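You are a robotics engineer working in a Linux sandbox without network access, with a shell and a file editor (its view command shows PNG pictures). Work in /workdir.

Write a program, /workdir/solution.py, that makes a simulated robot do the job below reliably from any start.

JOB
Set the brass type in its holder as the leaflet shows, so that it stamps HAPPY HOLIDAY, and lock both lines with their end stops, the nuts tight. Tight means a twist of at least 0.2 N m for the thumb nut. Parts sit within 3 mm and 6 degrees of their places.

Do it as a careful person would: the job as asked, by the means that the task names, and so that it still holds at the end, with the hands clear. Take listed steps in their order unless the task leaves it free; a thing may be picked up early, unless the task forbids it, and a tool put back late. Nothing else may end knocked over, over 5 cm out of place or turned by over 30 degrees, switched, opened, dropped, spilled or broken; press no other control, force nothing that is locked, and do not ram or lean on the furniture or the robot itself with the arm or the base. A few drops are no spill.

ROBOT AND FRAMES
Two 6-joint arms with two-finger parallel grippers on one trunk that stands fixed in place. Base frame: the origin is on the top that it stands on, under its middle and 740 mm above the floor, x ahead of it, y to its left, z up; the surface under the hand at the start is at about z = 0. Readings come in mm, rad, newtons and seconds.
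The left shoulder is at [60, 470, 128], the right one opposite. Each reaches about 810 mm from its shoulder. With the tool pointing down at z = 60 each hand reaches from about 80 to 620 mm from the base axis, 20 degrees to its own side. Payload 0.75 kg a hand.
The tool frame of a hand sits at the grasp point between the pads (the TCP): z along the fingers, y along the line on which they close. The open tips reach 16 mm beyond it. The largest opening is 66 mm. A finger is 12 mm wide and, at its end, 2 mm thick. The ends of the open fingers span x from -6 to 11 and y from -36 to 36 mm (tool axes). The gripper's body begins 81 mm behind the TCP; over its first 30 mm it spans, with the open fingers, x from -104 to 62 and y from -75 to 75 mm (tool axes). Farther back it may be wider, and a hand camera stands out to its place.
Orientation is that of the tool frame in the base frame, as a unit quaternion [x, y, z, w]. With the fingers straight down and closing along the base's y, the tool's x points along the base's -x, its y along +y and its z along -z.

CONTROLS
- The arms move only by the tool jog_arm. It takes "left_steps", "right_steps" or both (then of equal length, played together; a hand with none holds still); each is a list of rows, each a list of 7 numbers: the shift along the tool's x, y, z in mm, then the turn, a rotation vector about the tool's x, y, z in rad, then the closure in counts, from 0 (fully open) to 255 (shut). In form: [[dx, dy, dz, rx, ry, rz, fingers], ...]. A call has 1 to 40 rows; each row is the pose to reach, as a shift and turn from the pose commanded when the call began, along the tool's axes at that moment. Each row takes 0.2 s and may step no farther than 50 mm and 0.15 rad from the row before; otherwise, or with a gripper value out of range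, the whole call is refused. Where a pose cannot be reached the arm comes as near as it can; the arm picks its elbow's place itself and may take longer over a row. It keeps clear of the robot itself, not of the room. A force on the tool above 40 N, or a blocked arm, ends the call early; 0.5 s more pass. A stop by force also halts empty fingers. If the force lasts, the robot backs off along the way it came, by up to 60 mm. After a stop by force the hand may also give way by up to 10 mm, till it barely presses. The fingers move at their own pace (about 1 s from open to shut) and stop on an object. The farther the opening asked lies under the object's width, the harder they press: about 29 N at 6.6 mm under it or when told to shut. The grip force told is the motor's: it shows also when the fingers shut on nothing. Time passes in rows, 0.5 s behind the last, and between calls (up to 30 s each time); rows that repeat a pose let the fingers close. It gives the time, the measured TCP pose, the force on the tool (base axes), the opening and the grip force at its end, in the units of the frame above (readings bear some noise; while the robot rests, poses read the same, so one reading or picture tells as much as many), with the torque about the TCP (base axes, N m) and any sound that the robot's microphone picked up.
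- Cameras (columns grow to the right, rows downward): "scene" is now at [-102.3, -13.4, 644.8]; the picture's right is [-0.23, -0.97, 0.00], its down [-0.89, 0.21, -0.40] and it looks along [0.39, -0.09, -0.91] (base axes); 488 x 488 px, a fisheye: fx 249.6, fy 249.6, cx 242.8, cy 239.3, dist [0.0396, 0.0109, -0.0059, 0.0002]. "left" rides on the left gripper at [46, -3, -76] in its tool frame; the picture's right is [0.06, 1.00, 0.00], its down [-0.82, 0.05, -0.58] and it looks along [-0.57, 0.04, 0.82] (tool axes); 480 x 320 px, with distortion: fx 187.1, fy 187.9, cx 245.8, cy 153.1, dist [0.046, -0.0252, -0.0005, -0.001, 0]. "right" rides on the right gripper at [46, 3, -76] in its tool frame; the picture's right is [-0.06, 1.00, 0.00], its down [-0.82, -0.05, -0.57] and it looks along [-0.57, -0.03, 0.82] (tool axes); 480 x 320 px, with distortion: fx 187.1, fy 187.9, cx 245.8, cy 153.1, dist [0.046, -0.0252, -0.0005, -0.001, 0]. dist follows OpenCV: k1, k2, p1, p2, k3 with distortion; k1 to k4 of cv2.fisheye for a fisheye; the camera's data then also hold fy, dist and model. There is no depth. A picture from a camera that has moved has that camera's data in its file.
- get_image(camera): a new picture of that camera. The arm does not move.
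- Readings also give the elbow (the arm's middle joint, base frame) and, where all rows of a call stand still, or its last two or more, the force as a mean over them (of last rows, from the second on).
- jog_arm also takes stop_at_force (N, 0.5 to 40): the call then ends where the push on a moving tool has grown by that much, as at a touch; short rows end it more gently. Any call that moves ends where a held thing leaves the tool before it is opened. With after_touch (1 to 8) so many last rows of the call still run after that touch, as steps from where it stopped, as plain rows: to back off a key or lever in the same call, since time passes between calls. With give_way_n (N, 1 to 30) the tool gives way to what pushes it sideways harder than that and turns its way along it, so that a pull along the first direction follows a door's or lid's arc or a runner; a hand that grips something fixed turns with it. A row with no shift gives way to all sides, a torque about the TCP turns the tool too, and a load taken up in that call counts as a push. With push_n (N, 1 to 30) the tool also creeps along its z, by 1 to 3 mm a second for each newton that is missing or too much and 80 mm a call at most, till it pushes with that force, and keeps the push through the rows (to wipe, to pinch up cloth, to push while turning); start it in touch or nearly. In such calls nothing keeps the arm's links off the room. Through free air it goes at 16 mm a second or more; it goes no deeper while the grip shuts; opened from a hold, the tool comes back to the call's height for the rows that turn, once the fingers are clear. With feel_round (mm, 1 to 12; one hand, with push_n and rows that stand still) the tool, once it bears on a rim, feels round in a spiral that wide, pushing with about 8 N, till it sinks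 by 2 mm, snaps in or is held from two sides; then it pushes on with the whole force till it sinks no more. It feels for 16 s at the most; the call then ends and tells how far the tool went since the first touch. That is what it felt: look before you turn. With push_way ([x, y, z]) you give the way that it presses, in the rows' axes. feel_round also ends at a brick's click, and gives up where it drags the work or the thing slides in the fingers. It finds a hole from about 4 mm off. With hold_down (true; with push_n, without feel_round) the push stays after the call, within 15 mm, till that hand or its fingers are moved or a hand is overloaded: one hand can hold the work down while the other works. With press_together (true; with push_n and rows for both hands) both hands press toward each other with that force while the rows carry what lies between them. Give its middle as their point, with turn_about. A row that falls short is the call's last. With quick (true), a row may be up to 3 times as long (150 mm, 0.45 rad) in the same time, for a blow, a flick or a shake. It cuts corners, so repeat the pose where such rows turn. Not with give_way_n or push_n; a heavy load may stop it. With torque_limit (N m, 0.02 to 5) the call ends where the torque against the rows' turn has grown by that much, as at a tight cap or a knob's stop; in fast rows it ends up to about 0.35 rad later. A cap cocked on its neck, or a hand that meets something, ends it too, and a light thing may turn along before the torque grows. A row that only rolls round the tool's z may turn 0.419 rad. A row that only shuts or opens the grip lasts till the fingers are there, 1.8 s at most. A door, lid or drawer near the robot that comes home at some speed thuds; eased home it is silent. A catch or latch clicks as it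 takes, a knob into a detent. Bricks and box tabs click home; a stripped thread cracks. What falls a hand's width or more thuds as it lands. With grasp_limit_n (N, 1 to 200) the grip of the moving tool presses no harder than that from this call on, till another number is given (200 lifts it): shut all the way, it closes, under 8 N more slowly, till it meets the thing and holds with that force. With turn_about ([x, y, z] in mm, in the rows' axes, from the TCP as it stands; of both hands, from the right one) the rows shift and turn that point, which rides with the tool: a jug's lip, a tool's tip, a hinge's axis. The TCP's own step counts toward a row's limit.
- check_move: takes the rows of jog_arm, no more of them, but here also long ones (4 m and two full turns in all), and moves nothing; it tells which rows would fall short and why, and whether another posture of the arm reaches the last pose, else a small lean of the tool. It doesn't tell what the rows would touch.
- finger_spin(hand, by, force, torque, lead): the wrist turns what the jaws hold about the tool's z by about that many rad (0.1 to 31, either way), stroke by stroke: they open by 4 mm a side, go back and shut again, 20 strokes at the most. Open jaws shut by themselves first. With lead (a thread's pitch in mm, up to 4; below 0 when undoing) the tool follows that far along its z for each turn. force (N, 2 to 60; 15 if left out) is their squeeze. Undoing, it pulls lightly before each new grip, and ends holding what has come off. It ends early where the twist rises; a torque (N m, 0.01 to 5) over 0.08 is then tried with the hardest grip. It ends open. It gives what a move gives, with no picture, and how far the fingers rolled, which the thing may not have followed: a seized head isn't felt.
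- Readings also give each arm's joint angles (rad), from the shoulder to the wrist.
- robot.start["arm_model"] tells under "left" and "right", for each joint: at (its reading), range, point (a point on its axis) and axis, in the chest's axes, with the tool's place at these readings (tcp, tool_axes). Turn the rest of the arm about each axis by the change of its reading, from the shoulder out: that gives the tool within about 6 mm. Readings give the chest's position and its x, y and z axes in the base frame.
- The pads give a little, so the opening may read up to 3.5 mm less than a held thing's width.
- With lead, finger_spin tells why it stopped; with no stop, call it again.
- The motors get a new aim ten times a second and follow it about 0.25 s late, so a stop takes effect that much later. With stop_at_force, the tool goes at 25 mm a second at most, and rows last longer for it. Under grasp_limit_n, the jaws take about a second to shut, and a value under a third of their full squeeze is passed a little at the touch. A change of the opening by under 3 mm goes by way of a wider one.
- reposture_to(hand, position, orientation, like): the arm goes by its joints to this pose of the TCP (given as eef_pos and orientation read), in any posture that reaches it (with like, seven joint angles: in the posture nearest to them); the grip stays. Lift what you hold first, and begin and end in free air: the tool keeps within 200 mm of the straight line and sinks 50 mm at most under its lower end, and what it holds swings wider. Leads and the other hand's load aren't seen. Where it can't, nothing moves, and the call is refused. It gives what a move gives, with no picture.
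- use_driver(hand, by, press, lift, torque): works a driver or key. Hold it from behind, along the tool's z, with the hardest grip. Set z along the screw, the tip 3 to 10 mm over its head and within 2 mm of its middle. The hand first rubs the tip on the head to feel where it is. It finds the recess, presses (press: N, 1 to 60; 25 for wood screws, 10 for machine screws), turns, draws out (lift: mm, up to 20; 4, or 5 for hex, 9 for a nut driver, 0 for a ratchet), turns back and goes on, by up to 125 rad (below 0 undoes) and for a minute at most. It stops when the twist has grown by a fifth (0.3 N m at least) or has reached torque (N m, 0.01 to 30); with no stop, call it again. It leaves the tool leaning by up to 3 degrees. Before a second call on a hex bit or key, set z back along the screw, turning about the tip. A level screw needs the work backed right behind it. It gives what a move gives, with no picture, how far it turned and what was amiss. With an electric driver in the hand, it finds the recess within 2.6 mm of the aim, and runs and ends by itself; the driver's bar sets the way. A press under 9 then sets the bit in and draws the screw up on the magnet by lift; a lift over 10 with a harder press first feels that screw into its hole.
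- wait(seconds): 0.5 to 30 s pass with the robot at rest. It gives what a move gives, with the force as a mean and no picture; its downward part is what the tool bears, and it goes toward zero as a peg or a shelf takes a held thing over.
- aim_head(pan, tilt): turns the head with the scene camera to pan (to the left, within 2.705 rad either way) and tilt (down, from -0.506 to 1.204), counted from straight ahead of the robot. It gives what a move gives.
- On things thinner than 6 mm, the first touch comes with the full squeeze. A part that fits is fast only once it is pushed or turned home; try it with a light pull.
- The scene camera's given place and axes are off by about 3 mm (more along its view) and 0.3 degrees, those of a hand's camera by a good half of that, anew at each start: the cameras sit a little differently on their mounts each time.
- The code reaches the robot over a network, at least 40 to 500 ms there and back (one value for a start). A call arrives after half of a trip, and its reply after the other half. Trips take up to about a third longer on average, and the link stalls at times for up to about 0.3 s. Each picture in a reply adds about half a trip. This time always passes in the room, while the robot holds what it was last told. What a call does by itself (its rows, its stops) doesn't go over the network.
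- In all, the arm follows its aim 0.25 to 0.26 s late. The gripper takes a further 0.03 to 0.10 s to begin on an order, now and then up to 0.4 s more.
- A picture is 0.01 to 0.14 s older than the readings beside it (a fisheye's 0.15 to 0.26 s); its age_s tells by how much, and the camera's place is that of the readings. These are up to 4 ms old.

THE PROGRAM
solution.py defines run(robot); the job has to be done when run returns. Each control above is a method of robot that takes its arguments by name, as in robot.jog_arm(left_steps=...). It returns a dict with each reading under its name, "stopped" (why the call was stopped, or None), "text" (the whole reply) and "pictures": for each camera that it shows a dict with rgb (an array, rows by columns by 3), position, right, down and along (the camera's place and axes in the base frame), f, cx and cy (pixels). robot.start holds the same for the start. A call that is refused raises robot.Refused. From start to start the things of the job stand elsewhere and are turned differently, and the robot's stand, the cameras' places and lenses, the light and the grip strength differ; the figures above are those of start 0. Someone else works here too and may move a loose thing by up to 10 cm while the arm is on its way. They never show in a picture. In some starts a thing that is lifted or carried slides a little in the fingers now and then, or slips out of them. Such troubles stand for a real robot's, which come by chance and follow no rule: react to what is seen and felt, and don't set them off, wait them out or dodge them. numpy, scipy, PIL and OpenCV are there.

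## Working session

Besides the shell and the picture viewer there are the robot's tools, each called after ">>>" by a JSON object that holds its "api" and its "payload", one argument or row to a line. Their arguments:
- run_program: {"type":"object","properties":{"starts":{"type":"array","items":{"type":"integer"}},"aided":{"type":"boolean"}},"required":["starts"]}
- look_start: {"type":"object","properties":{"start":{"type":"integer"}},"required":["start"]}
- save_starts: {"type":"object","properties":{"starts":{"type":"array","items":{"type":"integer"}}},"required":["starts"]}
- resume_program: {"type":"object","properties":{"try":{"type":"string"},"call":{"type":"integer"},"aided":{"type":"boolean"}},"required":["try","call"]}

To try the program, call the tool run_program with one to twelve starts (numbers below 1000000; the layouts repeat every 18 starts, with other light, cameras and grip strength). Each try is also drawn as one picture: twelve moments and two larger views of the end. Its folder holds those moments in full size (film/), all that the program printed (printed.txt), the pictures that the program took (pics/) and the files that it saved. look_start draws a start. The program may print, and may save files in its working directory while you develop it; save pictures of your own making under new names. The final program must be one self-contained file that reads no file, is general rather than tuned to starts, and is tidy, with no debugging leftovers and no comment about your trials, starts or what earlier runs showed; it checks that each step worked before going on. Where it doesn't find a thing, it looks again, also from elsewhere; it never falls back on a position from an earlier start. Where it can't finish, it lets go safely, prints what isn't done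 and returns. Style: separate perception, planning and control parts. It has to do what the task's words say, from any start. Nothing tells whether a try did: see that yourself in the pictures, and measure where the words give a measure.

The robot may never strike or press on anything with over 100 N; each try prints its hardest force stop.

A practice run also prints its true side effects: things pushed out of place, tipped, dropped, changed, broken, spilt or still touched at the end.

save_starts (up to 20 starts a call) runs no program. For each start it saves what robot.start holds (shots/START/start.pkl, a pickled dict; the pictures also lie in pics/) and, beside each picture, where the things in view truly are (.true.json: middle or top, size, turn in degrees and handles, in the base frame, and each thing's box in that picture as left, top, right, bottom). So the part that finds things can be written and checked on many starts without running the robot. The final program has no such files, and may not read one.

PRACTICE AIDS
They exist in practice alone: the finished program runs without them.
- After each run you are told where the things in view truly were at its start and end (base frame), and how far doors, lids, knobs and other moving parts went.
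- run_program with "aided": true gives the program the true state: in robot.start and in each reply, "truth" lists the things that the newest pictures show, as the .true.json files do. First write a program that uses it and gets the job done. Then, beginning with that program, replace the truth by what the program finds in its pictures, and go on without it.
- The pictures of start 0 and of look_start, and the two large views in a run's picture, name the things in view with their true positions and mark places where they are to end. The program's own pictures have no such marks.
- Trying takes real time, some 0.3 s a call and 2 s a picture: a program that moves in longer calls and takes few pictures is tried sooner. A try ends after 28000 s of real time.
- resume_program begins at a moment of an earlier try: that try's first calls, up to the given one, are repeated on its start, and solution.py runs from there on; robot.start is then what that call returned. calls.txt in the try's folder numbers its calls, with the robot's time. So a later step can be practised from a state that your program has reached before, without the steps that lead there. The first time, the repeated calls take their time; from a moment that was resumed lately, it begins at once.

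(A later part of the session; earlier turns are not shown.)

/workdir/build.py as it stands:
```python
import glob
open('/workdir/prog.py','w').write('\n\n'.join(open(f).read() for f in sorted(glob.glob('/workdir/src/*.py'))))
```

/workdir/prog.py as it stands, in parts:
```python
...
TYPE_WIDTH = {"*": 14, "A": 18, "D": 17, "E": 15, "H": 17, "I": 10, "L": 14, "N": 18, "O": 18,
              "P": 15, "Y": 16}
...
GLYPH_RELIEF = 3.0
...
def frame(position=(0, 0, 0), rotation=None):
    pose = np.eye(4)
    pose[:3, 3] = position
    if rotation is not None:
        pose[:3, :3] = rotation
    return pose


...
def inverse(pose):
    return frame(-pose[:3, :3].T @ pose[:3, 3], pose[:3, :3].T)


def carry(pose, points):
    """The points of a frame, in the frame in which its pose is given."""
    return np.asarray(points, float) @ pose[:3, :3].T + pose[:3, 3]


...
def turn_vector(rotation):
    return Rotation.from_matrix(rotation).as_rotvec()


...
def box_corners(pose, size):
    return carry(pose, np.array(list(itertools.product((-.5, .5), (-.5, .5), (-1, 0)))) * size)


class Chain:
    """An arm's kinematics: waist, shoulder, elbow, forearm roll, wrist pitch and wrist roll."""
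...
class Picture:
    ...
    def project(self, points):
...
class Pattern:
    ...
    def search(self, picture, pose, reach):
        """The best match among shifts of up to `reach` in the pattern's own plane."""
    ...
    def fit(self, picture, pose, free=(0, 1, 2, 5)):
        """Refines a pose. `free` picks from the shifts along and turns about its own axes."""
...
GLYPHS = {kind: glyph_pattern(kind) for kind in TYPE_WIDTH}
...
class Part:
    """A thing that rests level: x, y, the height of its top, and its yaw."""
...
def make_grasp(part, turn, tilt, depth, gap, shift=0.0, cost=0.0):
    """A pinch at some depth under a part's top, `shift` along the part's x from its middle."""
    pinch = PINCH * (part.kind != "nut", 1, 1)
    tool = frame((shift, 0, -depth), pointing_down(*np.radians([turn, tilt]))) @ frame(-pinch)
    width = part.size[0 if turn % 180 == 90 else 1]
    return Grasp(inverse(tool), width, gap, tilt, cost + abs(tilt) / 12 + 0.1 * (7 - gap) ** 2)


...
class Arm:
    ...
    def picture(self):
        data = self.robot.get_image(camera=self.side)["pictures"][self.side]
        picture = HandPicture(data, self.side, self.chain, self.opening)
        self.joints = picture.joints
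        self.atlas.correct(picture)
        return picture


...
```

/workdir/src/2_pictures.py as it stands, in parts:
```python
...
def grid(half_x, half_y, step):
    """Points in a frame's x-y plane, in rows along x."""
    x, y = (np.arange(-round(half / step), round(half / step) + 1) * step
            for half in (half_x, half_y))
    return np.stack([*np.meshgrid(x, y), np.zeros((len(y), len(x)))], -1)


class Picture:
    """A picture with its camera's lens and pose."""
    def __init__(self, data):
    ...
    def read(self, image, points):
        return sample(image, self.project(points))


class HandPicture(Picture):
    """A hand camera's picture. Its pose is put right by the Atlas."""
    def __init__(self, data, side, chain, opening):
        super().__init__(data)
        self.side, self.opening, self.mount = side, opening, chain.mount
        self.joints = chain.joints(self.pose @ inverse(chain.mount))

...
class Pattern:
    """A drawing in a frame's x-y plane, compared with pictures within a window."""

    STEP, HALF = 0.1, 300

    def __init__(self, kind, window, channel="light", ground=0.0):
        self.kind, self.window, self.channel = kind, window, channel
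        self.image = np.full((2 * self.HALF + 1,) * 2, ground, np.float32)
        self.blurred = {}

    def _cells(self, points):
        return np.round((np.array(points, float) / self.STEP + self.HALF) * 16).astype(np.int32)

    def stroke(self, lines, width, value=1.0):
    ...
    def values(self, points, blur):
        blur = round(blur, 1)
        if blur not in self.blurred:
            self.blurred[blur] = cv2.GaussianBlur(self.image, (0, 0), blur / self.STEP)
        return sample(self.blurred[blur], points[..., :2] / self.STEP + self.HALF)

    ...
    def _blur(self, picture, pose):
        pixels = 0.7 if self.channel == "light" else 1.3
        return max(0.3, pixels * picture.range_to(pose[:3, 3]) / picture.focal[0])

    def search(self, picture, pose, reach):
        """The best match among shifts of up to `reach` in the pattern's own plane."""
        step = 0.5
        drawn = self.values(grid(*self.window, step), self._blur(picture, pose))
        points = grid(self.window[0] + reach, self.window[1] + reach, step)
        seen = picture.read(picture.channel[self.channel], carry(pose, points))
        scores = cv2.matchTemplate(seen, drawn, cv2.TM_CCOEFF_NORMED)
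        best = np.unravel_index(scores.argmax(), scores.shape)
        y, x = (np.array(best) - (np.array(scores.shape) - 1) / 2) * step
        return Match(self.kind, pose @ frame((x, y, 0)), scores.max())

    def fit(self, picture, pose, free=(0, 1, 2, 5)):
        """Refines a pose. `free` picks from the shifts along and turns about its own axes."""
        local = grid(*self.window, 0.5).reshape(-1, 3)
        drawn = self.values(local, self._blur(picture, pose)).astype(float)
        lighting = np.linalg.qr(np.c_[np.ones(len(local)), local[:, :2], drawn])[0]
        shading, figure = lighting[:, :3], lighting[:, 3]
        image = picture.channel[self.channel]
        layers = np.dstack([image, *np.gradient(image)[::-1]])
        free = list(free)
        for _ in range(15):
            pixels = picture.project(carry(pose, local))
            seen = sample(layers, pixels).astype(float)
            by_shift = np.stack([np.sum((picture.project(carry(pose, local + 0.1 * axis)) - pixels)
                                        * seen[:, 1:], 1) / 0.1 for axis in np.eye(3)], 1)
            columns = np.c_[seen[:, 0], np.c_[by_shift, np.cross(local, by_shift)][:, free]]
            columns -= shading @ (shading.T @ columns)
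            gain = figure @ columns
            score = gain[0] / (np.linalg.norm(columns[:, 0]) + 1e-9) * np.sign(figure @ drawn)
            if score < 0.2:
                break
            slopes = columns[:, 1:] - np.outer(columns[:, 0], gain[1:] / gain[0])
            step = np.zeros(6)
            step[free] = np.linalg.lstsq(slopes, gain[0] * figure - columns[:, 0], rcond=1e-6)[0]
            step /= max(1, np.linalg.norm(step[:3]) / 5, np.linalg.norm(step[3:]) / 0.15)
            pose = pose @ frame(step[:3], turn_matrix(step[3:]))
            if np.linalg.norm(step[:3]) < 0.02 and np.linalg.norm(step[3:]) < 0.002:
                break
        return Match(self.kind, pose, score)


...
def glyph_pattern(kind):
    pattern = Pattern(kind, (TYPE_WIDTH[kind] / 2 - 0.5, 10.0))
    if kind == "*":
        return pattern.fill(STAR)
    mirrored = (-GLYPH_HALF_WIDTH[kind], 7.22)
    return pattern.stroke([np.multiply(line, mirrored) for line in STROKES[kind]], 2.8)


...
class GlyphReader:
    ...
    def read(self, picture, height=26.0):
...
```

View /workdir/runs/009_start1/film.png

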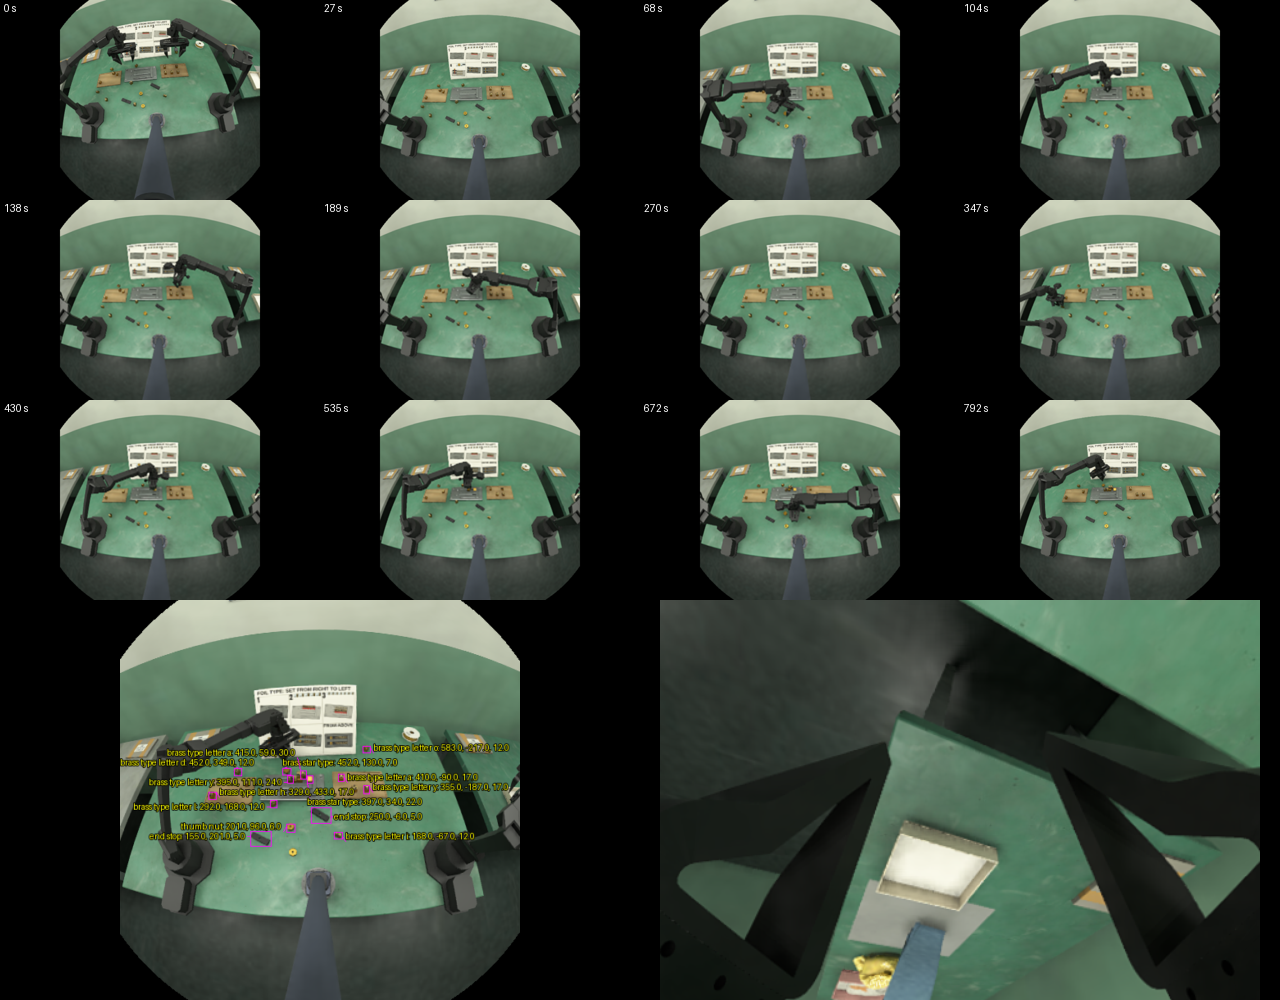

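```bash
cd /workdir; cat > crop.py <<'E'
import sys,cv2,numpy as np,glob
# crop.py out run cols x0 y0 w h scale calls...
out,run,cols,x0,y0,w,h,sc=sys.argv[1],sys.argv[2],*map(int,sys.argv[3:8]),float(sys.argv[8]); ims=[]
for c in sys.argv[9:]:
    f=glob.glob(f'runs/{run}/pics/{int(c):03d}_*.png')[0]; im=cv2.imread(f)[y0:y0+h,x0:x0+w]
    im=(255*(im/255.)**0.75).astype(np.uint8)
    im=cv2.resize(im,None,fx=sc,fy=sc,interpolation=cv2.INTER_CUBIC); cv2.putText(im,c,(5,20),0,.6,(0,0,255),2); ims.append(im)
while len(ims)%cols: ims.append(ims[0]*0)
cv2.imwrite(out,np.vstack([np.hstack(ims[i:i+cols]) for i in range(0,len(ims),cols)]))
E
python3 crop.py v/a.png 009_start1 4 170 50 160 160 2.6 88 108 139 166 194 216 240 100 124 155 204 252; tail -n 42 runs/009_start1/trace.txt | grep -v File | head -12 | cut -c1-200
```

```text
[254 761s]   picture left [456.8 130.6  83.3] yaw -136
[254 761s]   seen * parts 13 unexpl 1 words 22 off [ 0.39 -0.3  -0.03 -2.9  -1.43 -3.21] [-0.1  -0.97  1.02] holder [370.67  18.32] -90.79
[256 766s]   go z 45.1 miss(holder axes) [0.82 3.99 7.29] [-0.57 -0.76  0.28] F [-2.1, 1.7, -3.2] op 35.8
[258 770s]   settle [ 3.98 -0.87  7.29] -> [-0.44  1.44 -1.04] [ 0.6  -0.04  0.26] n 2
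[259 773s]   go z 26.6 miss(holder axes) [-0.59  2.44 -2.67] [-0.13 -0.11  0.47] F [-8.2, 7.5, 0.3] op 35.8
[267 788s]   settle [ 2.45  0.56 -2.67] -> [-1.17  1.09  0.58] [0.24 0.53 0.07] n 8
[268 789s]   held opening 21.0 hold-plan [ 0.04  0.   -0.59] [0.   0.22 0.  ]
[269 792s] REPLY jog_arm stopped in row 9 (left hand): the held thing left the tool; the commanded pose is now the measured one | stopped in row 9 (left hand): the held thing left the tool; the comman
[269 792s] MISHAP the left arm stopped: stopped in row 9 (left hand): the held thing left the tool; the commanded pose is now the measured one
[269 792s] Traceback (most recent call last):
    pickle.dump(robot.start, open('start.pkl', 'wb')); prog.run(R)
                                                       ~~~~~~~~^^^Traceback (most recent call last):
  File "/workdir/crop.py", line 5, in <module>
    f=glob.glob(f'runs/{run}/pics/{int(c):03d}_*.png')[0]; im=cv2.imread(f)[y0:y0+h,x0:x0+w]
      ~~~~~~~~~~~~~~~~~~~~~~~~~~~~~~~~~~~~~~~~~~~~~~~~^^^
IndexError: list index out of range
```

View /workdir/v/a.png

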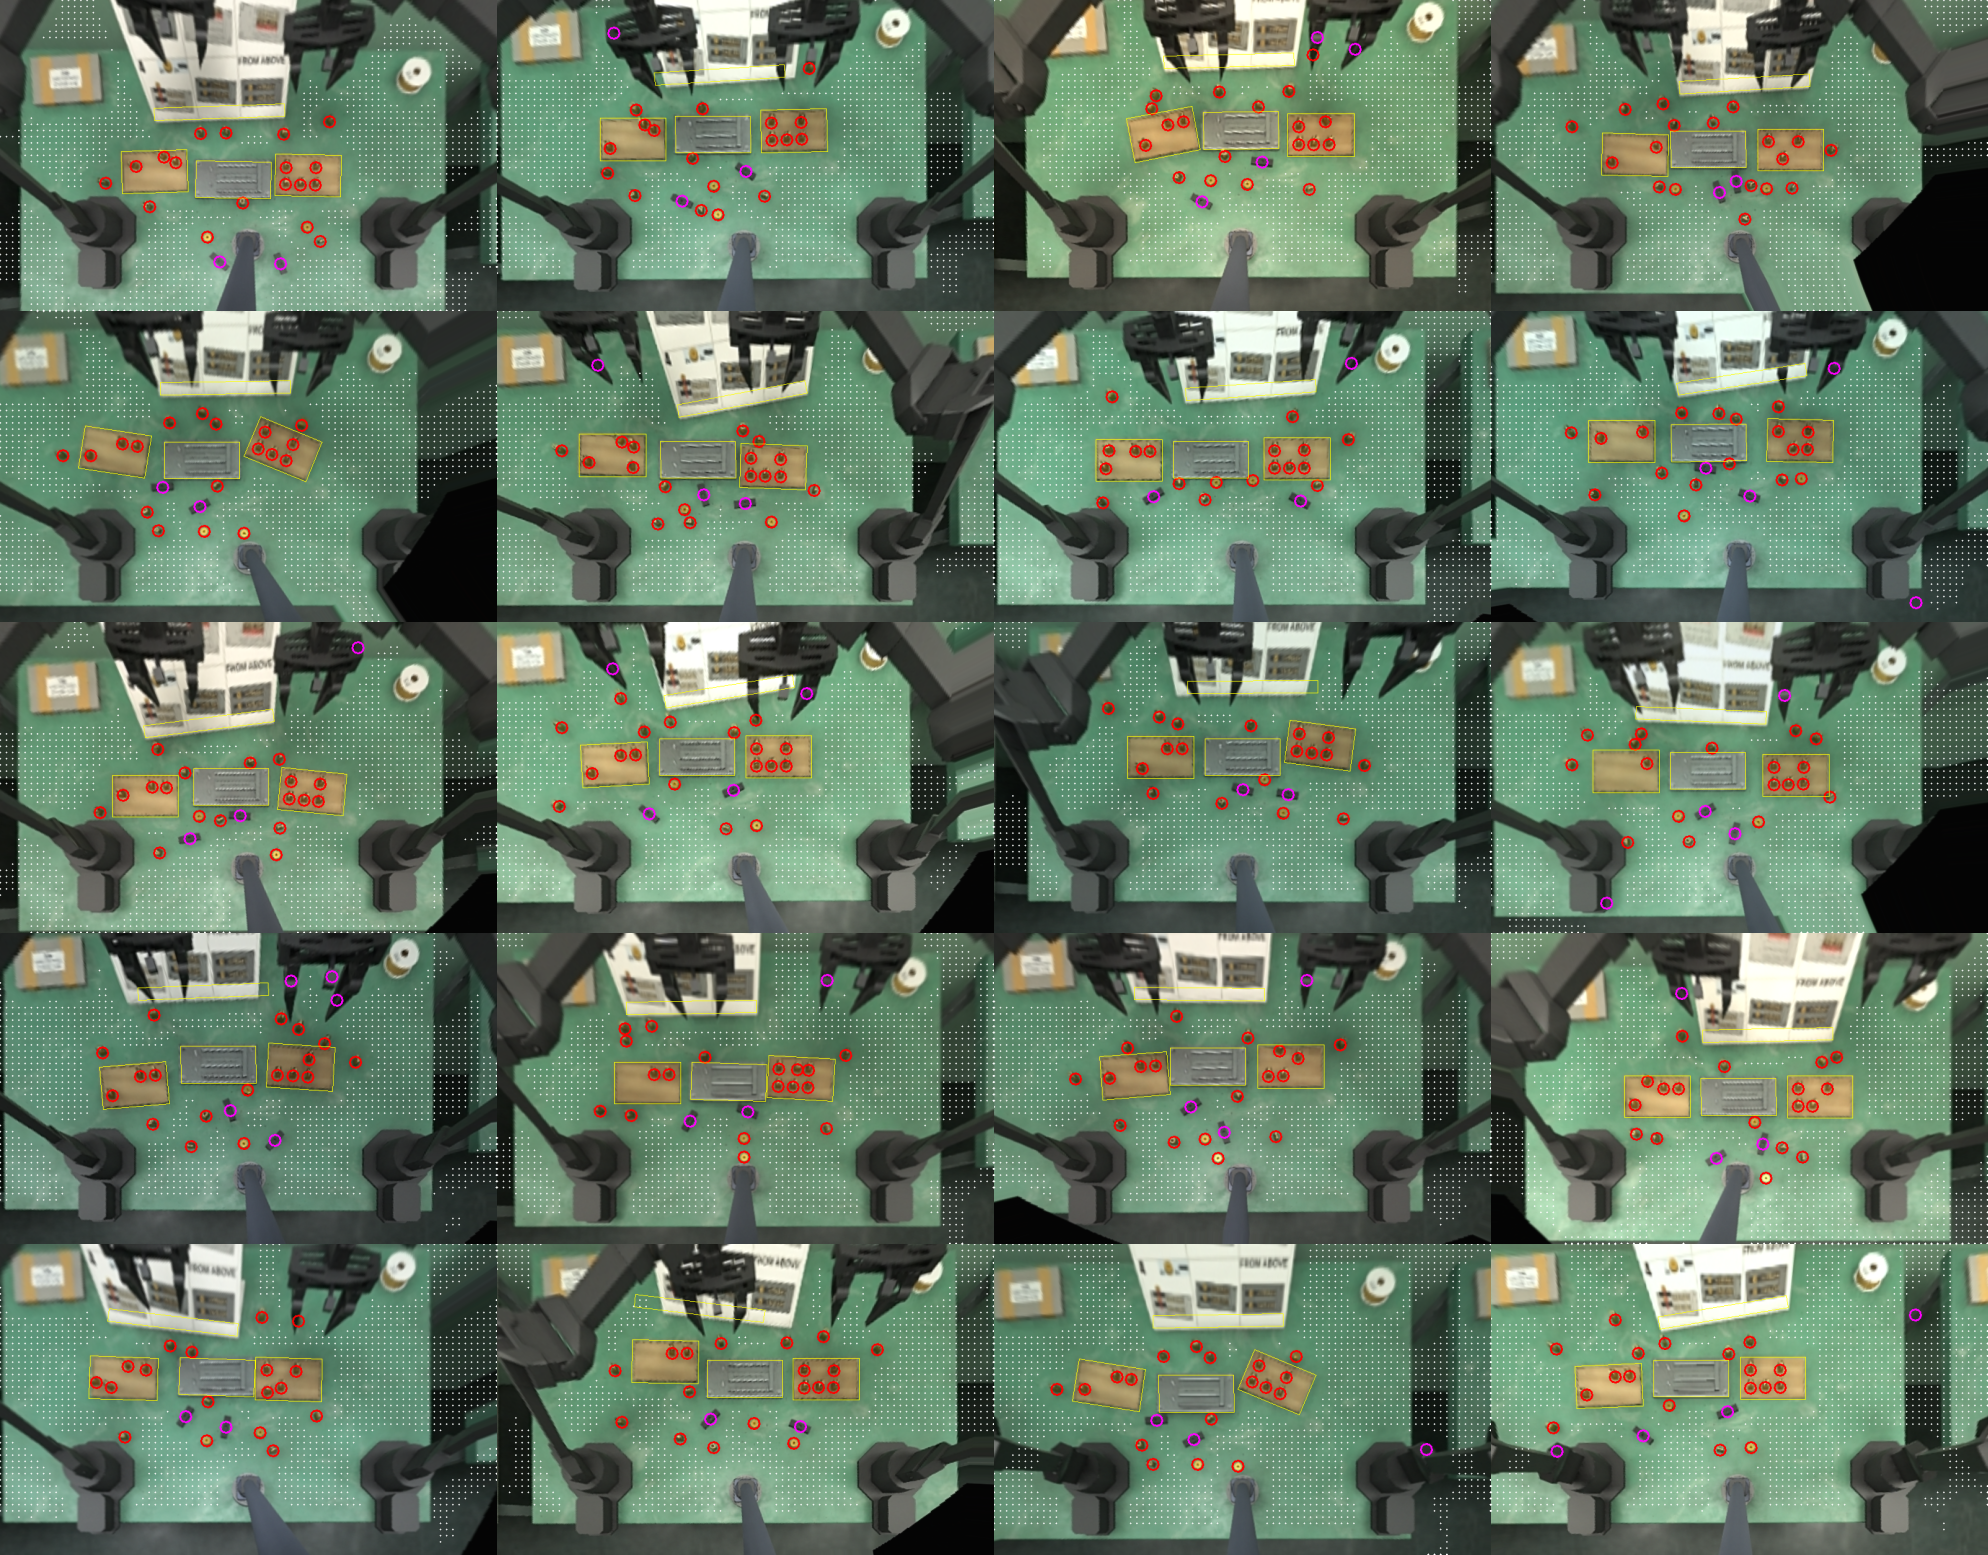

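```bash
cd /workdir; ls runs/009_start1/pics/*.png | xargs -n1 basename | tr '\n' ' ' | cut -c1-700; grep -c . runs/009_start1/calls.txt; sed -n '86,89p' runs/009_start1/calls.txt
```

```text
000_left.png 000_right.png 000_scene.png 012_scene.png 016_left.png 020_left.png 025_left.png 029_left.png 032_left.png 036_left.png 041_left.png 048_right.png 052_right.png 056_right.png 060_right.png 063_right.png 067_right.png 072_right.png 076_right.png 082_left.png 088_right.png 093_left.png 095_left.png 098_left.png 100_left.png 102_left.png 106_right.png 109_left.png 116_left.png 129_left.png 132_left.png 138_left.png 156_left.png 158_left.png 172_left.png 189_left.png 192_left.png 201_left.png 218_left.png 221_left.png 232_left.png 242_left.png 247_right.png 255_right.png 263_right.png 268_left.png 281_left.png 294_left.png 296_left.png 
269
86 351.0 s jog_arm
87 358.1 s jog_arm
88 358.4 s get_image
89 361.4 s jog_arm
```

```bash
cd /workdir; cat > pics.py <<'E'
import glob,os,json,pickle,cv2,numpy as np
def files(run):
    calls=[int(l.split()[0]) for l in open(f'/workdir/runs/{run}/calls.txt') if 'get_image' in l]
    fs=sorted((f for f in glob.glob(f'/workdir/runs/{run}/pics/*.png') if not os.path.basename(f).startswith('000')),key=lambda f:int(os.path.basename(f).split('_')[0]))
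    return dict(zip(calls[::-1],fs[::-1]))
def load(run,c):
    """HandPicture with the corrected pose that the run had, and the tool pose."""
    import prog
    f=files(run)[c]; d=json.load(open(f[:-4]+'.json')); d['rgb']=cv2.imread(f)[...,::-1]
    if 'scene' in f: return prog.Picture(d)
    side,op,pose,joints,tool=pickle.load(open(f'/workdir/runs/{run}/pic_{c}.pkl','rb'))
    sp=f'/workdir/runs/{run}/start.pkl'
    st=pickle.load(open(sp if os.path.exists(sp) else open(f'/workdir/runs/{run}/origin.txt').read(),'rb'))
    p=prog.HandPicture(d,side,prog.Chain(st,side),op); p.pose=pose; p.tool=tool
    return p
E
sed -i 's/^import sys,cv2,numpy as np,glob/import sys,cv2,numpy as np,glob,pics/; s/f=glob.glob(f.runs.{run}.pics.{int(c):03d}_\*.png.)\[0\]/f=pics.files(run)[int(c)]/' crop.py; python3 crop.py v/a.png 009_start1 4 170 50 160 160 2.6 88 108 139 166 194 216 240 100 124 155 204 252; cat runs/009_start1/pics/116_left.json | cut -c1-600
```

```text
{"position": [395.8, 81.7, 126.4], "right": [0.9995, -0.0262, 0.019], "down": [-0.0322, -0.8457, 0.5329], "along": [0.0021, -0.5332, -0.846], "f": 187.1, "cx": 245.8, "cy": 153.1, "fy": 187.9, "dist": [0.046, -0.0252, -0.0005, -0.001, 0], "model": "radial", "age_s": 0.045}
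```

View /workdir/v/a.png

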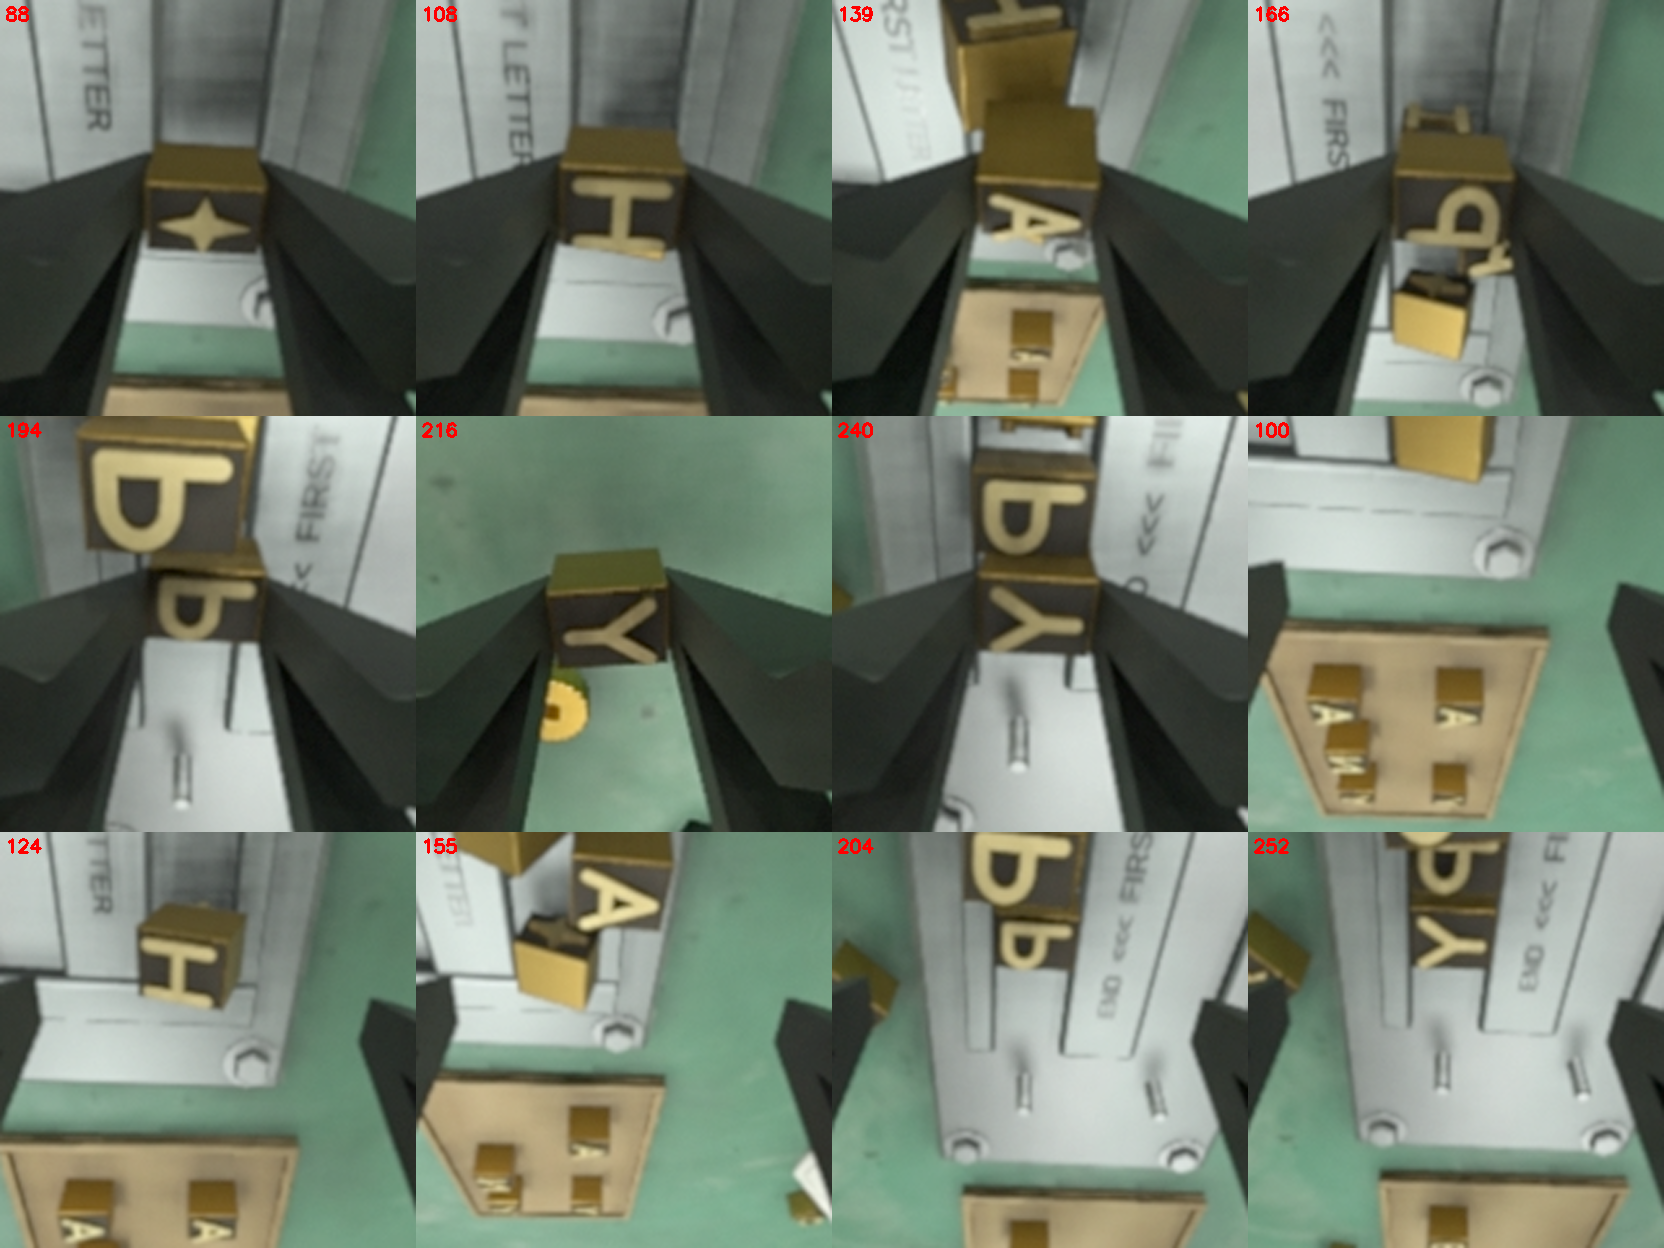

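```bash
cd /workdir; cat > t21.py <<'E'
import pics,pickle
from prog import *
np.set_printoptions(suppress=True,linewidth=170,precision=2)
run='009_start1'; ims=[]
# call, kind, turn, tilt, hold-plan
for c,k,turn,tilt,hp in ((88,'*',0,0,(-.34,0,.1)),(108,'H',0,0,(.46,0,-1.09)),(139,'A',0,-24,(.63,0,.8)),(166,'P',0,0,(-.46,0,1.09)),(194,'P',180,0,(.55,0,1.02)),(216,'Y',0,0,(-.56,0,-.65)),(240,'Y',180,0,(-.48,0,.51))):
    p=pics.load(run,c); part=Part(k,[0,0,0,0]); g=make_grasp(part,turn,tilt,8.5,7,min(0,part.size[0]/2-8.5))
    pose=p.tool@frame(hp)@g.hold
    S=6; x0,y0=210,85
    im=cv2.resize((255*np.clip(p.rgb[y0:y0+80,x0:x0+80,::-1]/255,0,1)**.7).astype(np.uint8),None,fx=S,fy=S,interpolation=cv2.INTER_CUBIC)
    px=lambda X:tuple(int(round(v)) for v in (p.project(X)-(x0,y0)+.5)*S)
    C=box_corners(pose@frame((0,0,-3)),(part.size[0],22,20))
    for X in C: cv2.circle(im,px(X),2,(0,0,255),-1)
    pat=GLYPHS[k]; cs,_=cv2.findContours(np.uint8(pat.image>.5),cv2.RETR_LIST,cv2.CHAIN_APPROX_NONE)
    for cc in cs:
        for q in cc[::12,0]: cv2.circle(im,px(carry(pose,[*(q-300)*.1,0])),1,(255,0,0),-1)
    ims.append(im)
    for free in ((0,1),(0,1,2),(0,1,2,4)):
        m=pat.fit(p,pat.search(p,pose,5).pose,free=free); D=inverse(pose)@m.pose; print(c,k,'%.3f'%m.score,D[:3,3],'%.1f'%np.degrees(turn_vector(D[:3,:3]))[1],end=' | ')
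    print()
ims.append(ims[0]*0); cv2.imwrite('v/a.png',np.vstack([np.hstack(ims[:4]),np.hstack(ims[4:])]))
E
python3 t21.py
```

```text
88 * 0.780 [ 0.57  0.1  -0.  ] 0.0 | 88 * 0.894 [  8.15   0.64 -12.59] 0.0 | 88 * 0.937 [-0.74 -0.06  2.85] 17.6 | 
108 H 0.822 [ 0.19  0.11 -0.  ] 0.0 | 108 H 0.826 [ 1.61  0.24 -2.7 ] 0.0 | 108 H 0.827 [ 1.16  0.2  -1.95] 2.2 | 
139 A 0.848 [-1.02  0.05  0.  ] 0.0 | 139 A 0.851 [ 0.56  0.12 -1.18] 0.0 | 139 A 0.851 [ 1.51  0.11 -1.85] -1.4 | 
166 P 0.892 [-0.68  0.17 -0.  ] 0.0 | 166 P 0.895 [ 0.23  0.29 -1.61] 0.0 | 166 P 0.898 [ 0.99  0.42 -3.06] -3.6 | 
194 P 0.718 [ 2.29 -0.06  0.  ] 0.0 | 194 P 0.797 [-0.39 -0.24 -5.64] 0.0 | 194 P 0.842 [ 2.13 -0.11 -0.55] -10.3 | 
216 Y 0.845 [ 0.68  0.84 -0.  ] 0.0 | 216 Y 0.898 [ 5.2   0.51 -7.96] 0.0 | 216 Y 0.927 [ 1.85  0.4  -1.82] 9.6 | 
240 Y 0.724 [1.7  0.01 0.  ] 0.0 | 240 Y 0.873 [ -5.6   -0.89 -13.28] 0.0 | 240 Y 0.910 [-1.54 -0.85 -5.54] -11.2 | 
```

View /workdir/v/a.png

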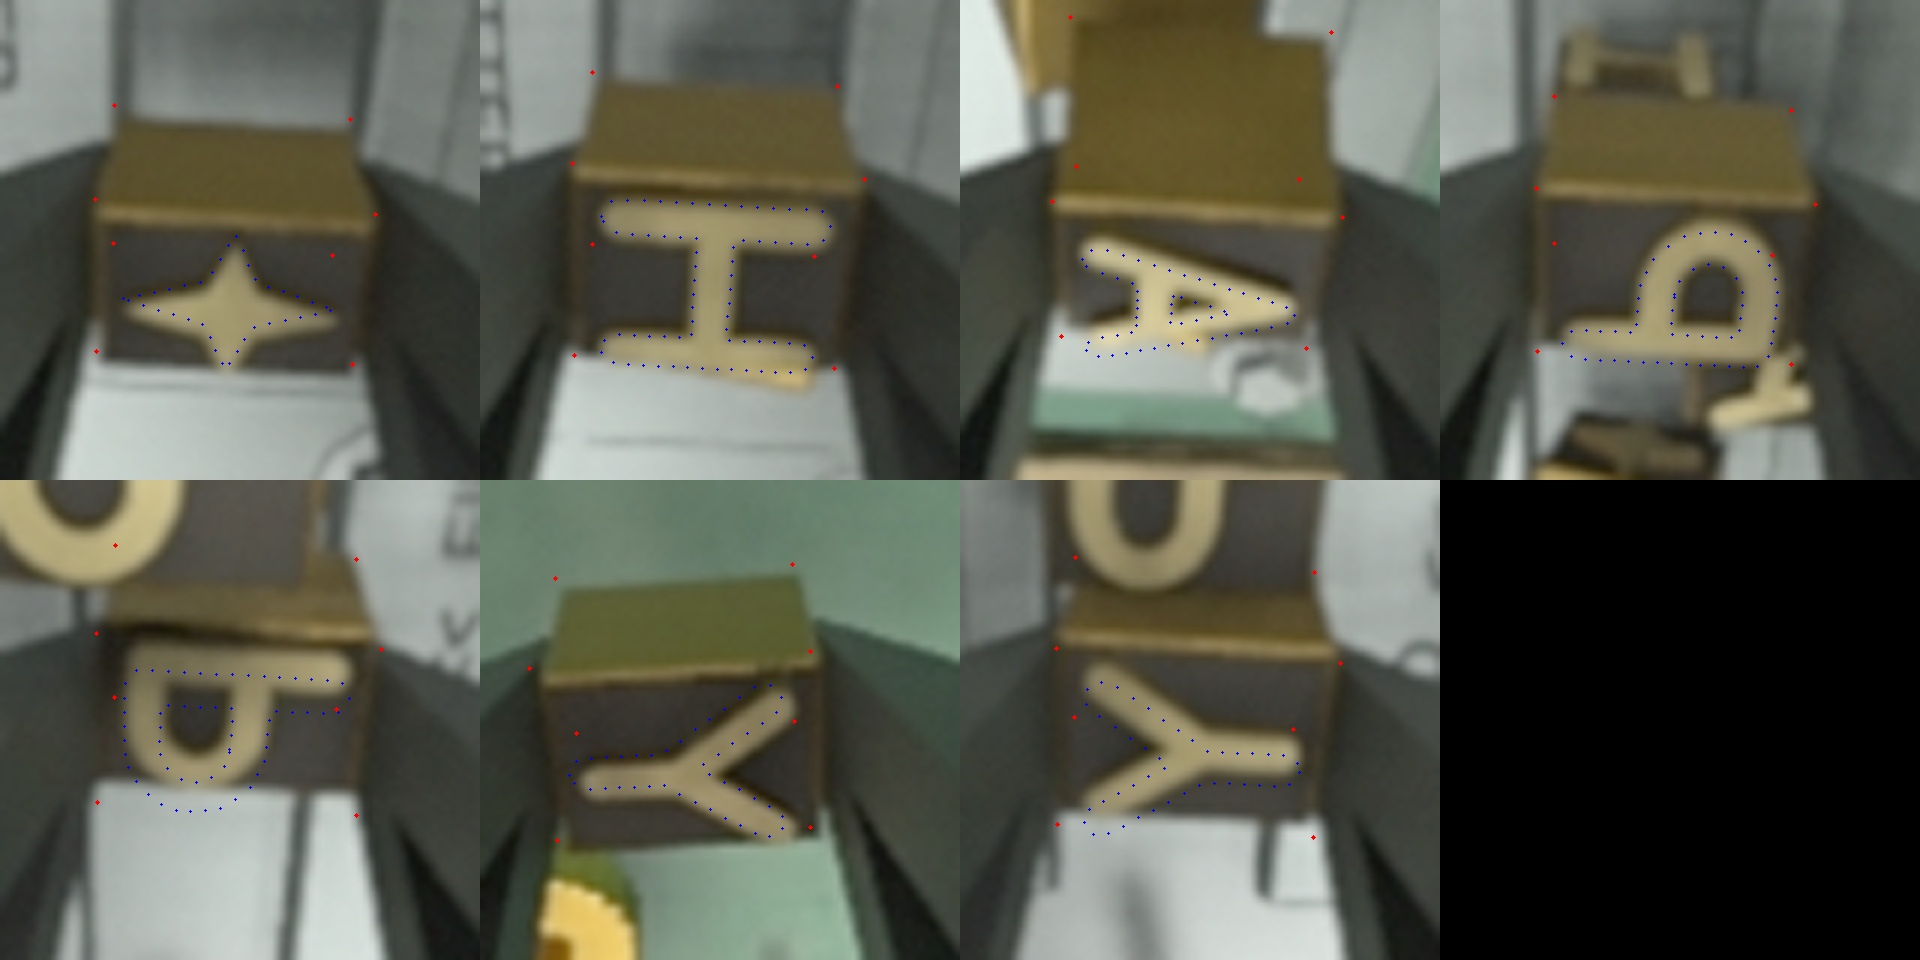

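```bash
cd /workdir; python3 - <<'E'
p='/workdir/src/2_pictures.py'; s=open(p).read()
s=s.replace('''    """A drawing in a frame's x-y plane, compared with pictures within a window."""
''','''    """A drawing in a frame's x-y plane, compared with pictures within a window.

    The window lies on the drawing's ground, which is `relief` lower.
    """
''')
s=s.replace('''    def __init__(self, kind, window, channel="light", ground=0.0):
        self.kind, self.window, self.channel = kind, window, channel
''','''    def __init__(self, kind, window, channel="light", ground=0.0, relief=0.0):
        self.kind, self.window, self.channel, self.relief = kind, window, channel, relief
''')
s=s.replace('''    def search(self, picture, pose, reach):''','''    def _window(self, picture, pose, margin=0.0):
        """Points of the drawing's plane through which the camera sees the window."""
        x, y, z = carry(inverse(pose), picture.pose[:3, 3])
        parallax = np.array([x, y, 0]) * self.relief / max(z, 0.7 * np.hypot(x, y))
        return grid(*np.add(self.window, margin), 0.5) + parallax

    def search(self, picture, pose, reach):''')
s=s.replace('''        step = 0.5
        drawn = self.values(grid(*self.window, step), self._blur(picture, pose))
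        points = grid(self.window[0] + reach, self.window[1] + reach, step)
''','''        drawn = self.values(self._window(picture, pose), self._blur(picture, pose))
        points = self._window(picture, pose, reach)
''')
s=s.replace("(np.array(scores.shape) - 1) / 2) * step","(np.array(scores.shape) - 1) / 2) * 0.5")
s=s.replace("local = grid(*self.window, 0.5).reshape(-1, 3)","local = self._window(picture, pose).reshape(-1, 3)")
s=s.replace("pattern = Pattern(kind, (TYPE_WIDTH[kind] / 2 - 0.5, 10.0))","pattern = Pattern(kind, (TYPE_WIDTH[kind] / 2 - 1.5, 9.5), relief=GLYPH_RELIEF)")
open(p,'w').write(s)
E
python3 build.py; python3 t21.py; python3 t18.py 100 | tail -40 | cut -c1-150
```

```text
88 * 0.981 [1.1  0.05 0.  ] 0.0 | 88 * 0.981 [0.97 0.04 0.22] 0.0 | 88 * 0.981 [ 0.25 -0.01  1.42] 3.2 | 
108 H 0.971 [0.21 0.07 0.  ] 0.0 | 108 H 0.978 [ 1.43  0.18 -2.37] 0.0 | 108 H 0.979 [ 0.86  0.13 -1.36] 2.0 | 
139 A 0.928 [-0.94 -0.02  0.  ] 0.0 | 139 A 0.935 [ 1.84  0.09 -2.06] 0.0 | 139 A 0.940 [ 0.04  0.1  -0.81] 2.7 | 
166 P 0.969 [-0.62  0.14 -0.  ] 0.0 | 166 P 0.974 [ 0.27  0.28 -1.71] 0.0 | 166 P 0.974 [ 0.03  0.24 -1.29] 1.2 | 
194 P 0.929 [ 1.88 -0.05  0.  ] 0.0 | 194 P 0.943 [ 0.69 -0.13 -2.57] 0.0 | 194 P 0.943 [ 0.86 -0.12 -2.27] -1.3 | 
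216 Y 0.980 [0.91 0.89 0.  ] 0.0 | 216 Y 0.980 [ 0.98  0.89 -0.12] 0.0 | 216 Y 0.980 [ 1.1   0.91 -0.34] -0.8 | 
240 Y 0.971 [ 1.29 -0.05 -0.  ] 0.0 | 240 Y 0.975 [ 0.11 -0.18 -2.27] 0.0 | 240 Y 0.975 [ 0.07 -0.18 -2.34] 0.2 | 
0 l 292,277 0.3s ['E', 'P', 'H'] words 0 parts 3 4 unexpl 17 [-0.01 -0.07 -0.05  1.5   2.36 -0.05] [220.65 -30.04   0.  ]
100 l holder 0.8s ['E', 'H'] words 0 parts 18 21 unexpl 3 [-0.86  0.33 -0.4   2.94  1.48  1.98] [217.81 -25.37   0.1 ]
[-0.86  0.33 -0.4   2.94  1.48  1.98] [-0.04  0.5  -0.89] [-0.13  0.18  0.13]
[ 1.18  0.34 -0.45 -1.52  0.11 -4.31] [-1.26  0.6   0.28] [-0.04 -0.   -0.04]
E tter h [-19.01 -40.11] 27.8 -43.8 19
P tter p [-2.9   2.47] 27.9 0.5 7
H tter h [-2.89  2.5 ] 27.8 0.5 12
P tter p [-2.64  1.86] 22.8 0.7 21
H tter h [-2.95  1.35] 23.0 0.0 4
nut d stop [75.63 39.46] 11.8 -48.0 3
A tter a [-1.43  0.56] 27.7 0.7 7
L tter l [-2.24  2.18] 22.7 0.2 16
* r type [-0.16  3.01] 23.1 1.2 4
O tter o [-1.42  2.37] 23.2 -0.8 12
* tter o [170.55  83.93] 23.0 -34.2 1
A tter a [-1.42  1.09] 27.9 0.8 9
N tter a [ -1.62 -47.5 ] 28.0 0.8 7
Y tter y [-0.61  1.26] 28.0 0.8 6
Y tter y [-0.89  0.56] 28.0 0.7 3
I tter i [-0.63 -1.92] 22.9 1.0 4
nut tter i [42.6  44.51] 12.0 -15.0 3
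D tter d [-1.81  1.76] 23.1 -1.5 2
* 5 [ 0.13 -0.35  0.03 -0.  ] [0.66 0.3  0.82 0.12]
A 16 [ 0.12  0.12 -0.17  0.01] [0.7  0.49 0.29 0.36]
D 7 [ 0.96 -0.85  0.02 -0.1 ] [1.58 1.59 0.29 1.1 ]
E 19 [-0.08  0.05  0.15 -0.01] [0.39 0.38 0.22 0.37]
H 16 [ 0.08  0.07 -0.27  0.  ] [0.27 0.27 0.22 0.17]
I 4 [-0.24  0.3   0.3   0.  ] [0.29 0.66 0.11 0.1 ]
L 16 [-0.21  0.05 -1.15  0.02] [0.98 0.38 1.38 0.57]
N 7 [-0.03  0.05  0.12  0.  ] [0.66 0.43 0.1  0.11]
O 13 [ 0.21 -0.08 -0.12  0.27] [0.54 0.33 0.53 1.95]
P 28 [ 0.02  0.03 -0.16 -0.01] [0.48 0.36 0.3  0.35]
Y 9 [ 0.04 -0.01  0.29 -0.  ] [0.31 0.3  0.26 0.04]
holder 70 [-0.07 -0.06  0.    0.  ] [0.34 0.45 0.   0.  ]
nut 6 [-0.06  0.48  0.    0.  ] [0.64 0.48 0.   0.  ]
[-104.    0.   18.] 24 [ 0.04 -0.   -0.1 ] [0.15 0.15 0.  ]
[-84.57   0.    18.  ] 21 [-0.04  0.04 -0.1 ] [0.16 0.11 0.  ]
[-62.03   0.    18.  ] 18 [ 0.02 -0.05 -0.1 ] [0.16 0.12 0.  ]
[-33.6   0.   18. ] 7 [ 0.19  0.08 -0.1 ] [0.12 0.05 0.  ]
[217.81 -25.37   0.1   -1.57] -89.91783814444878
```

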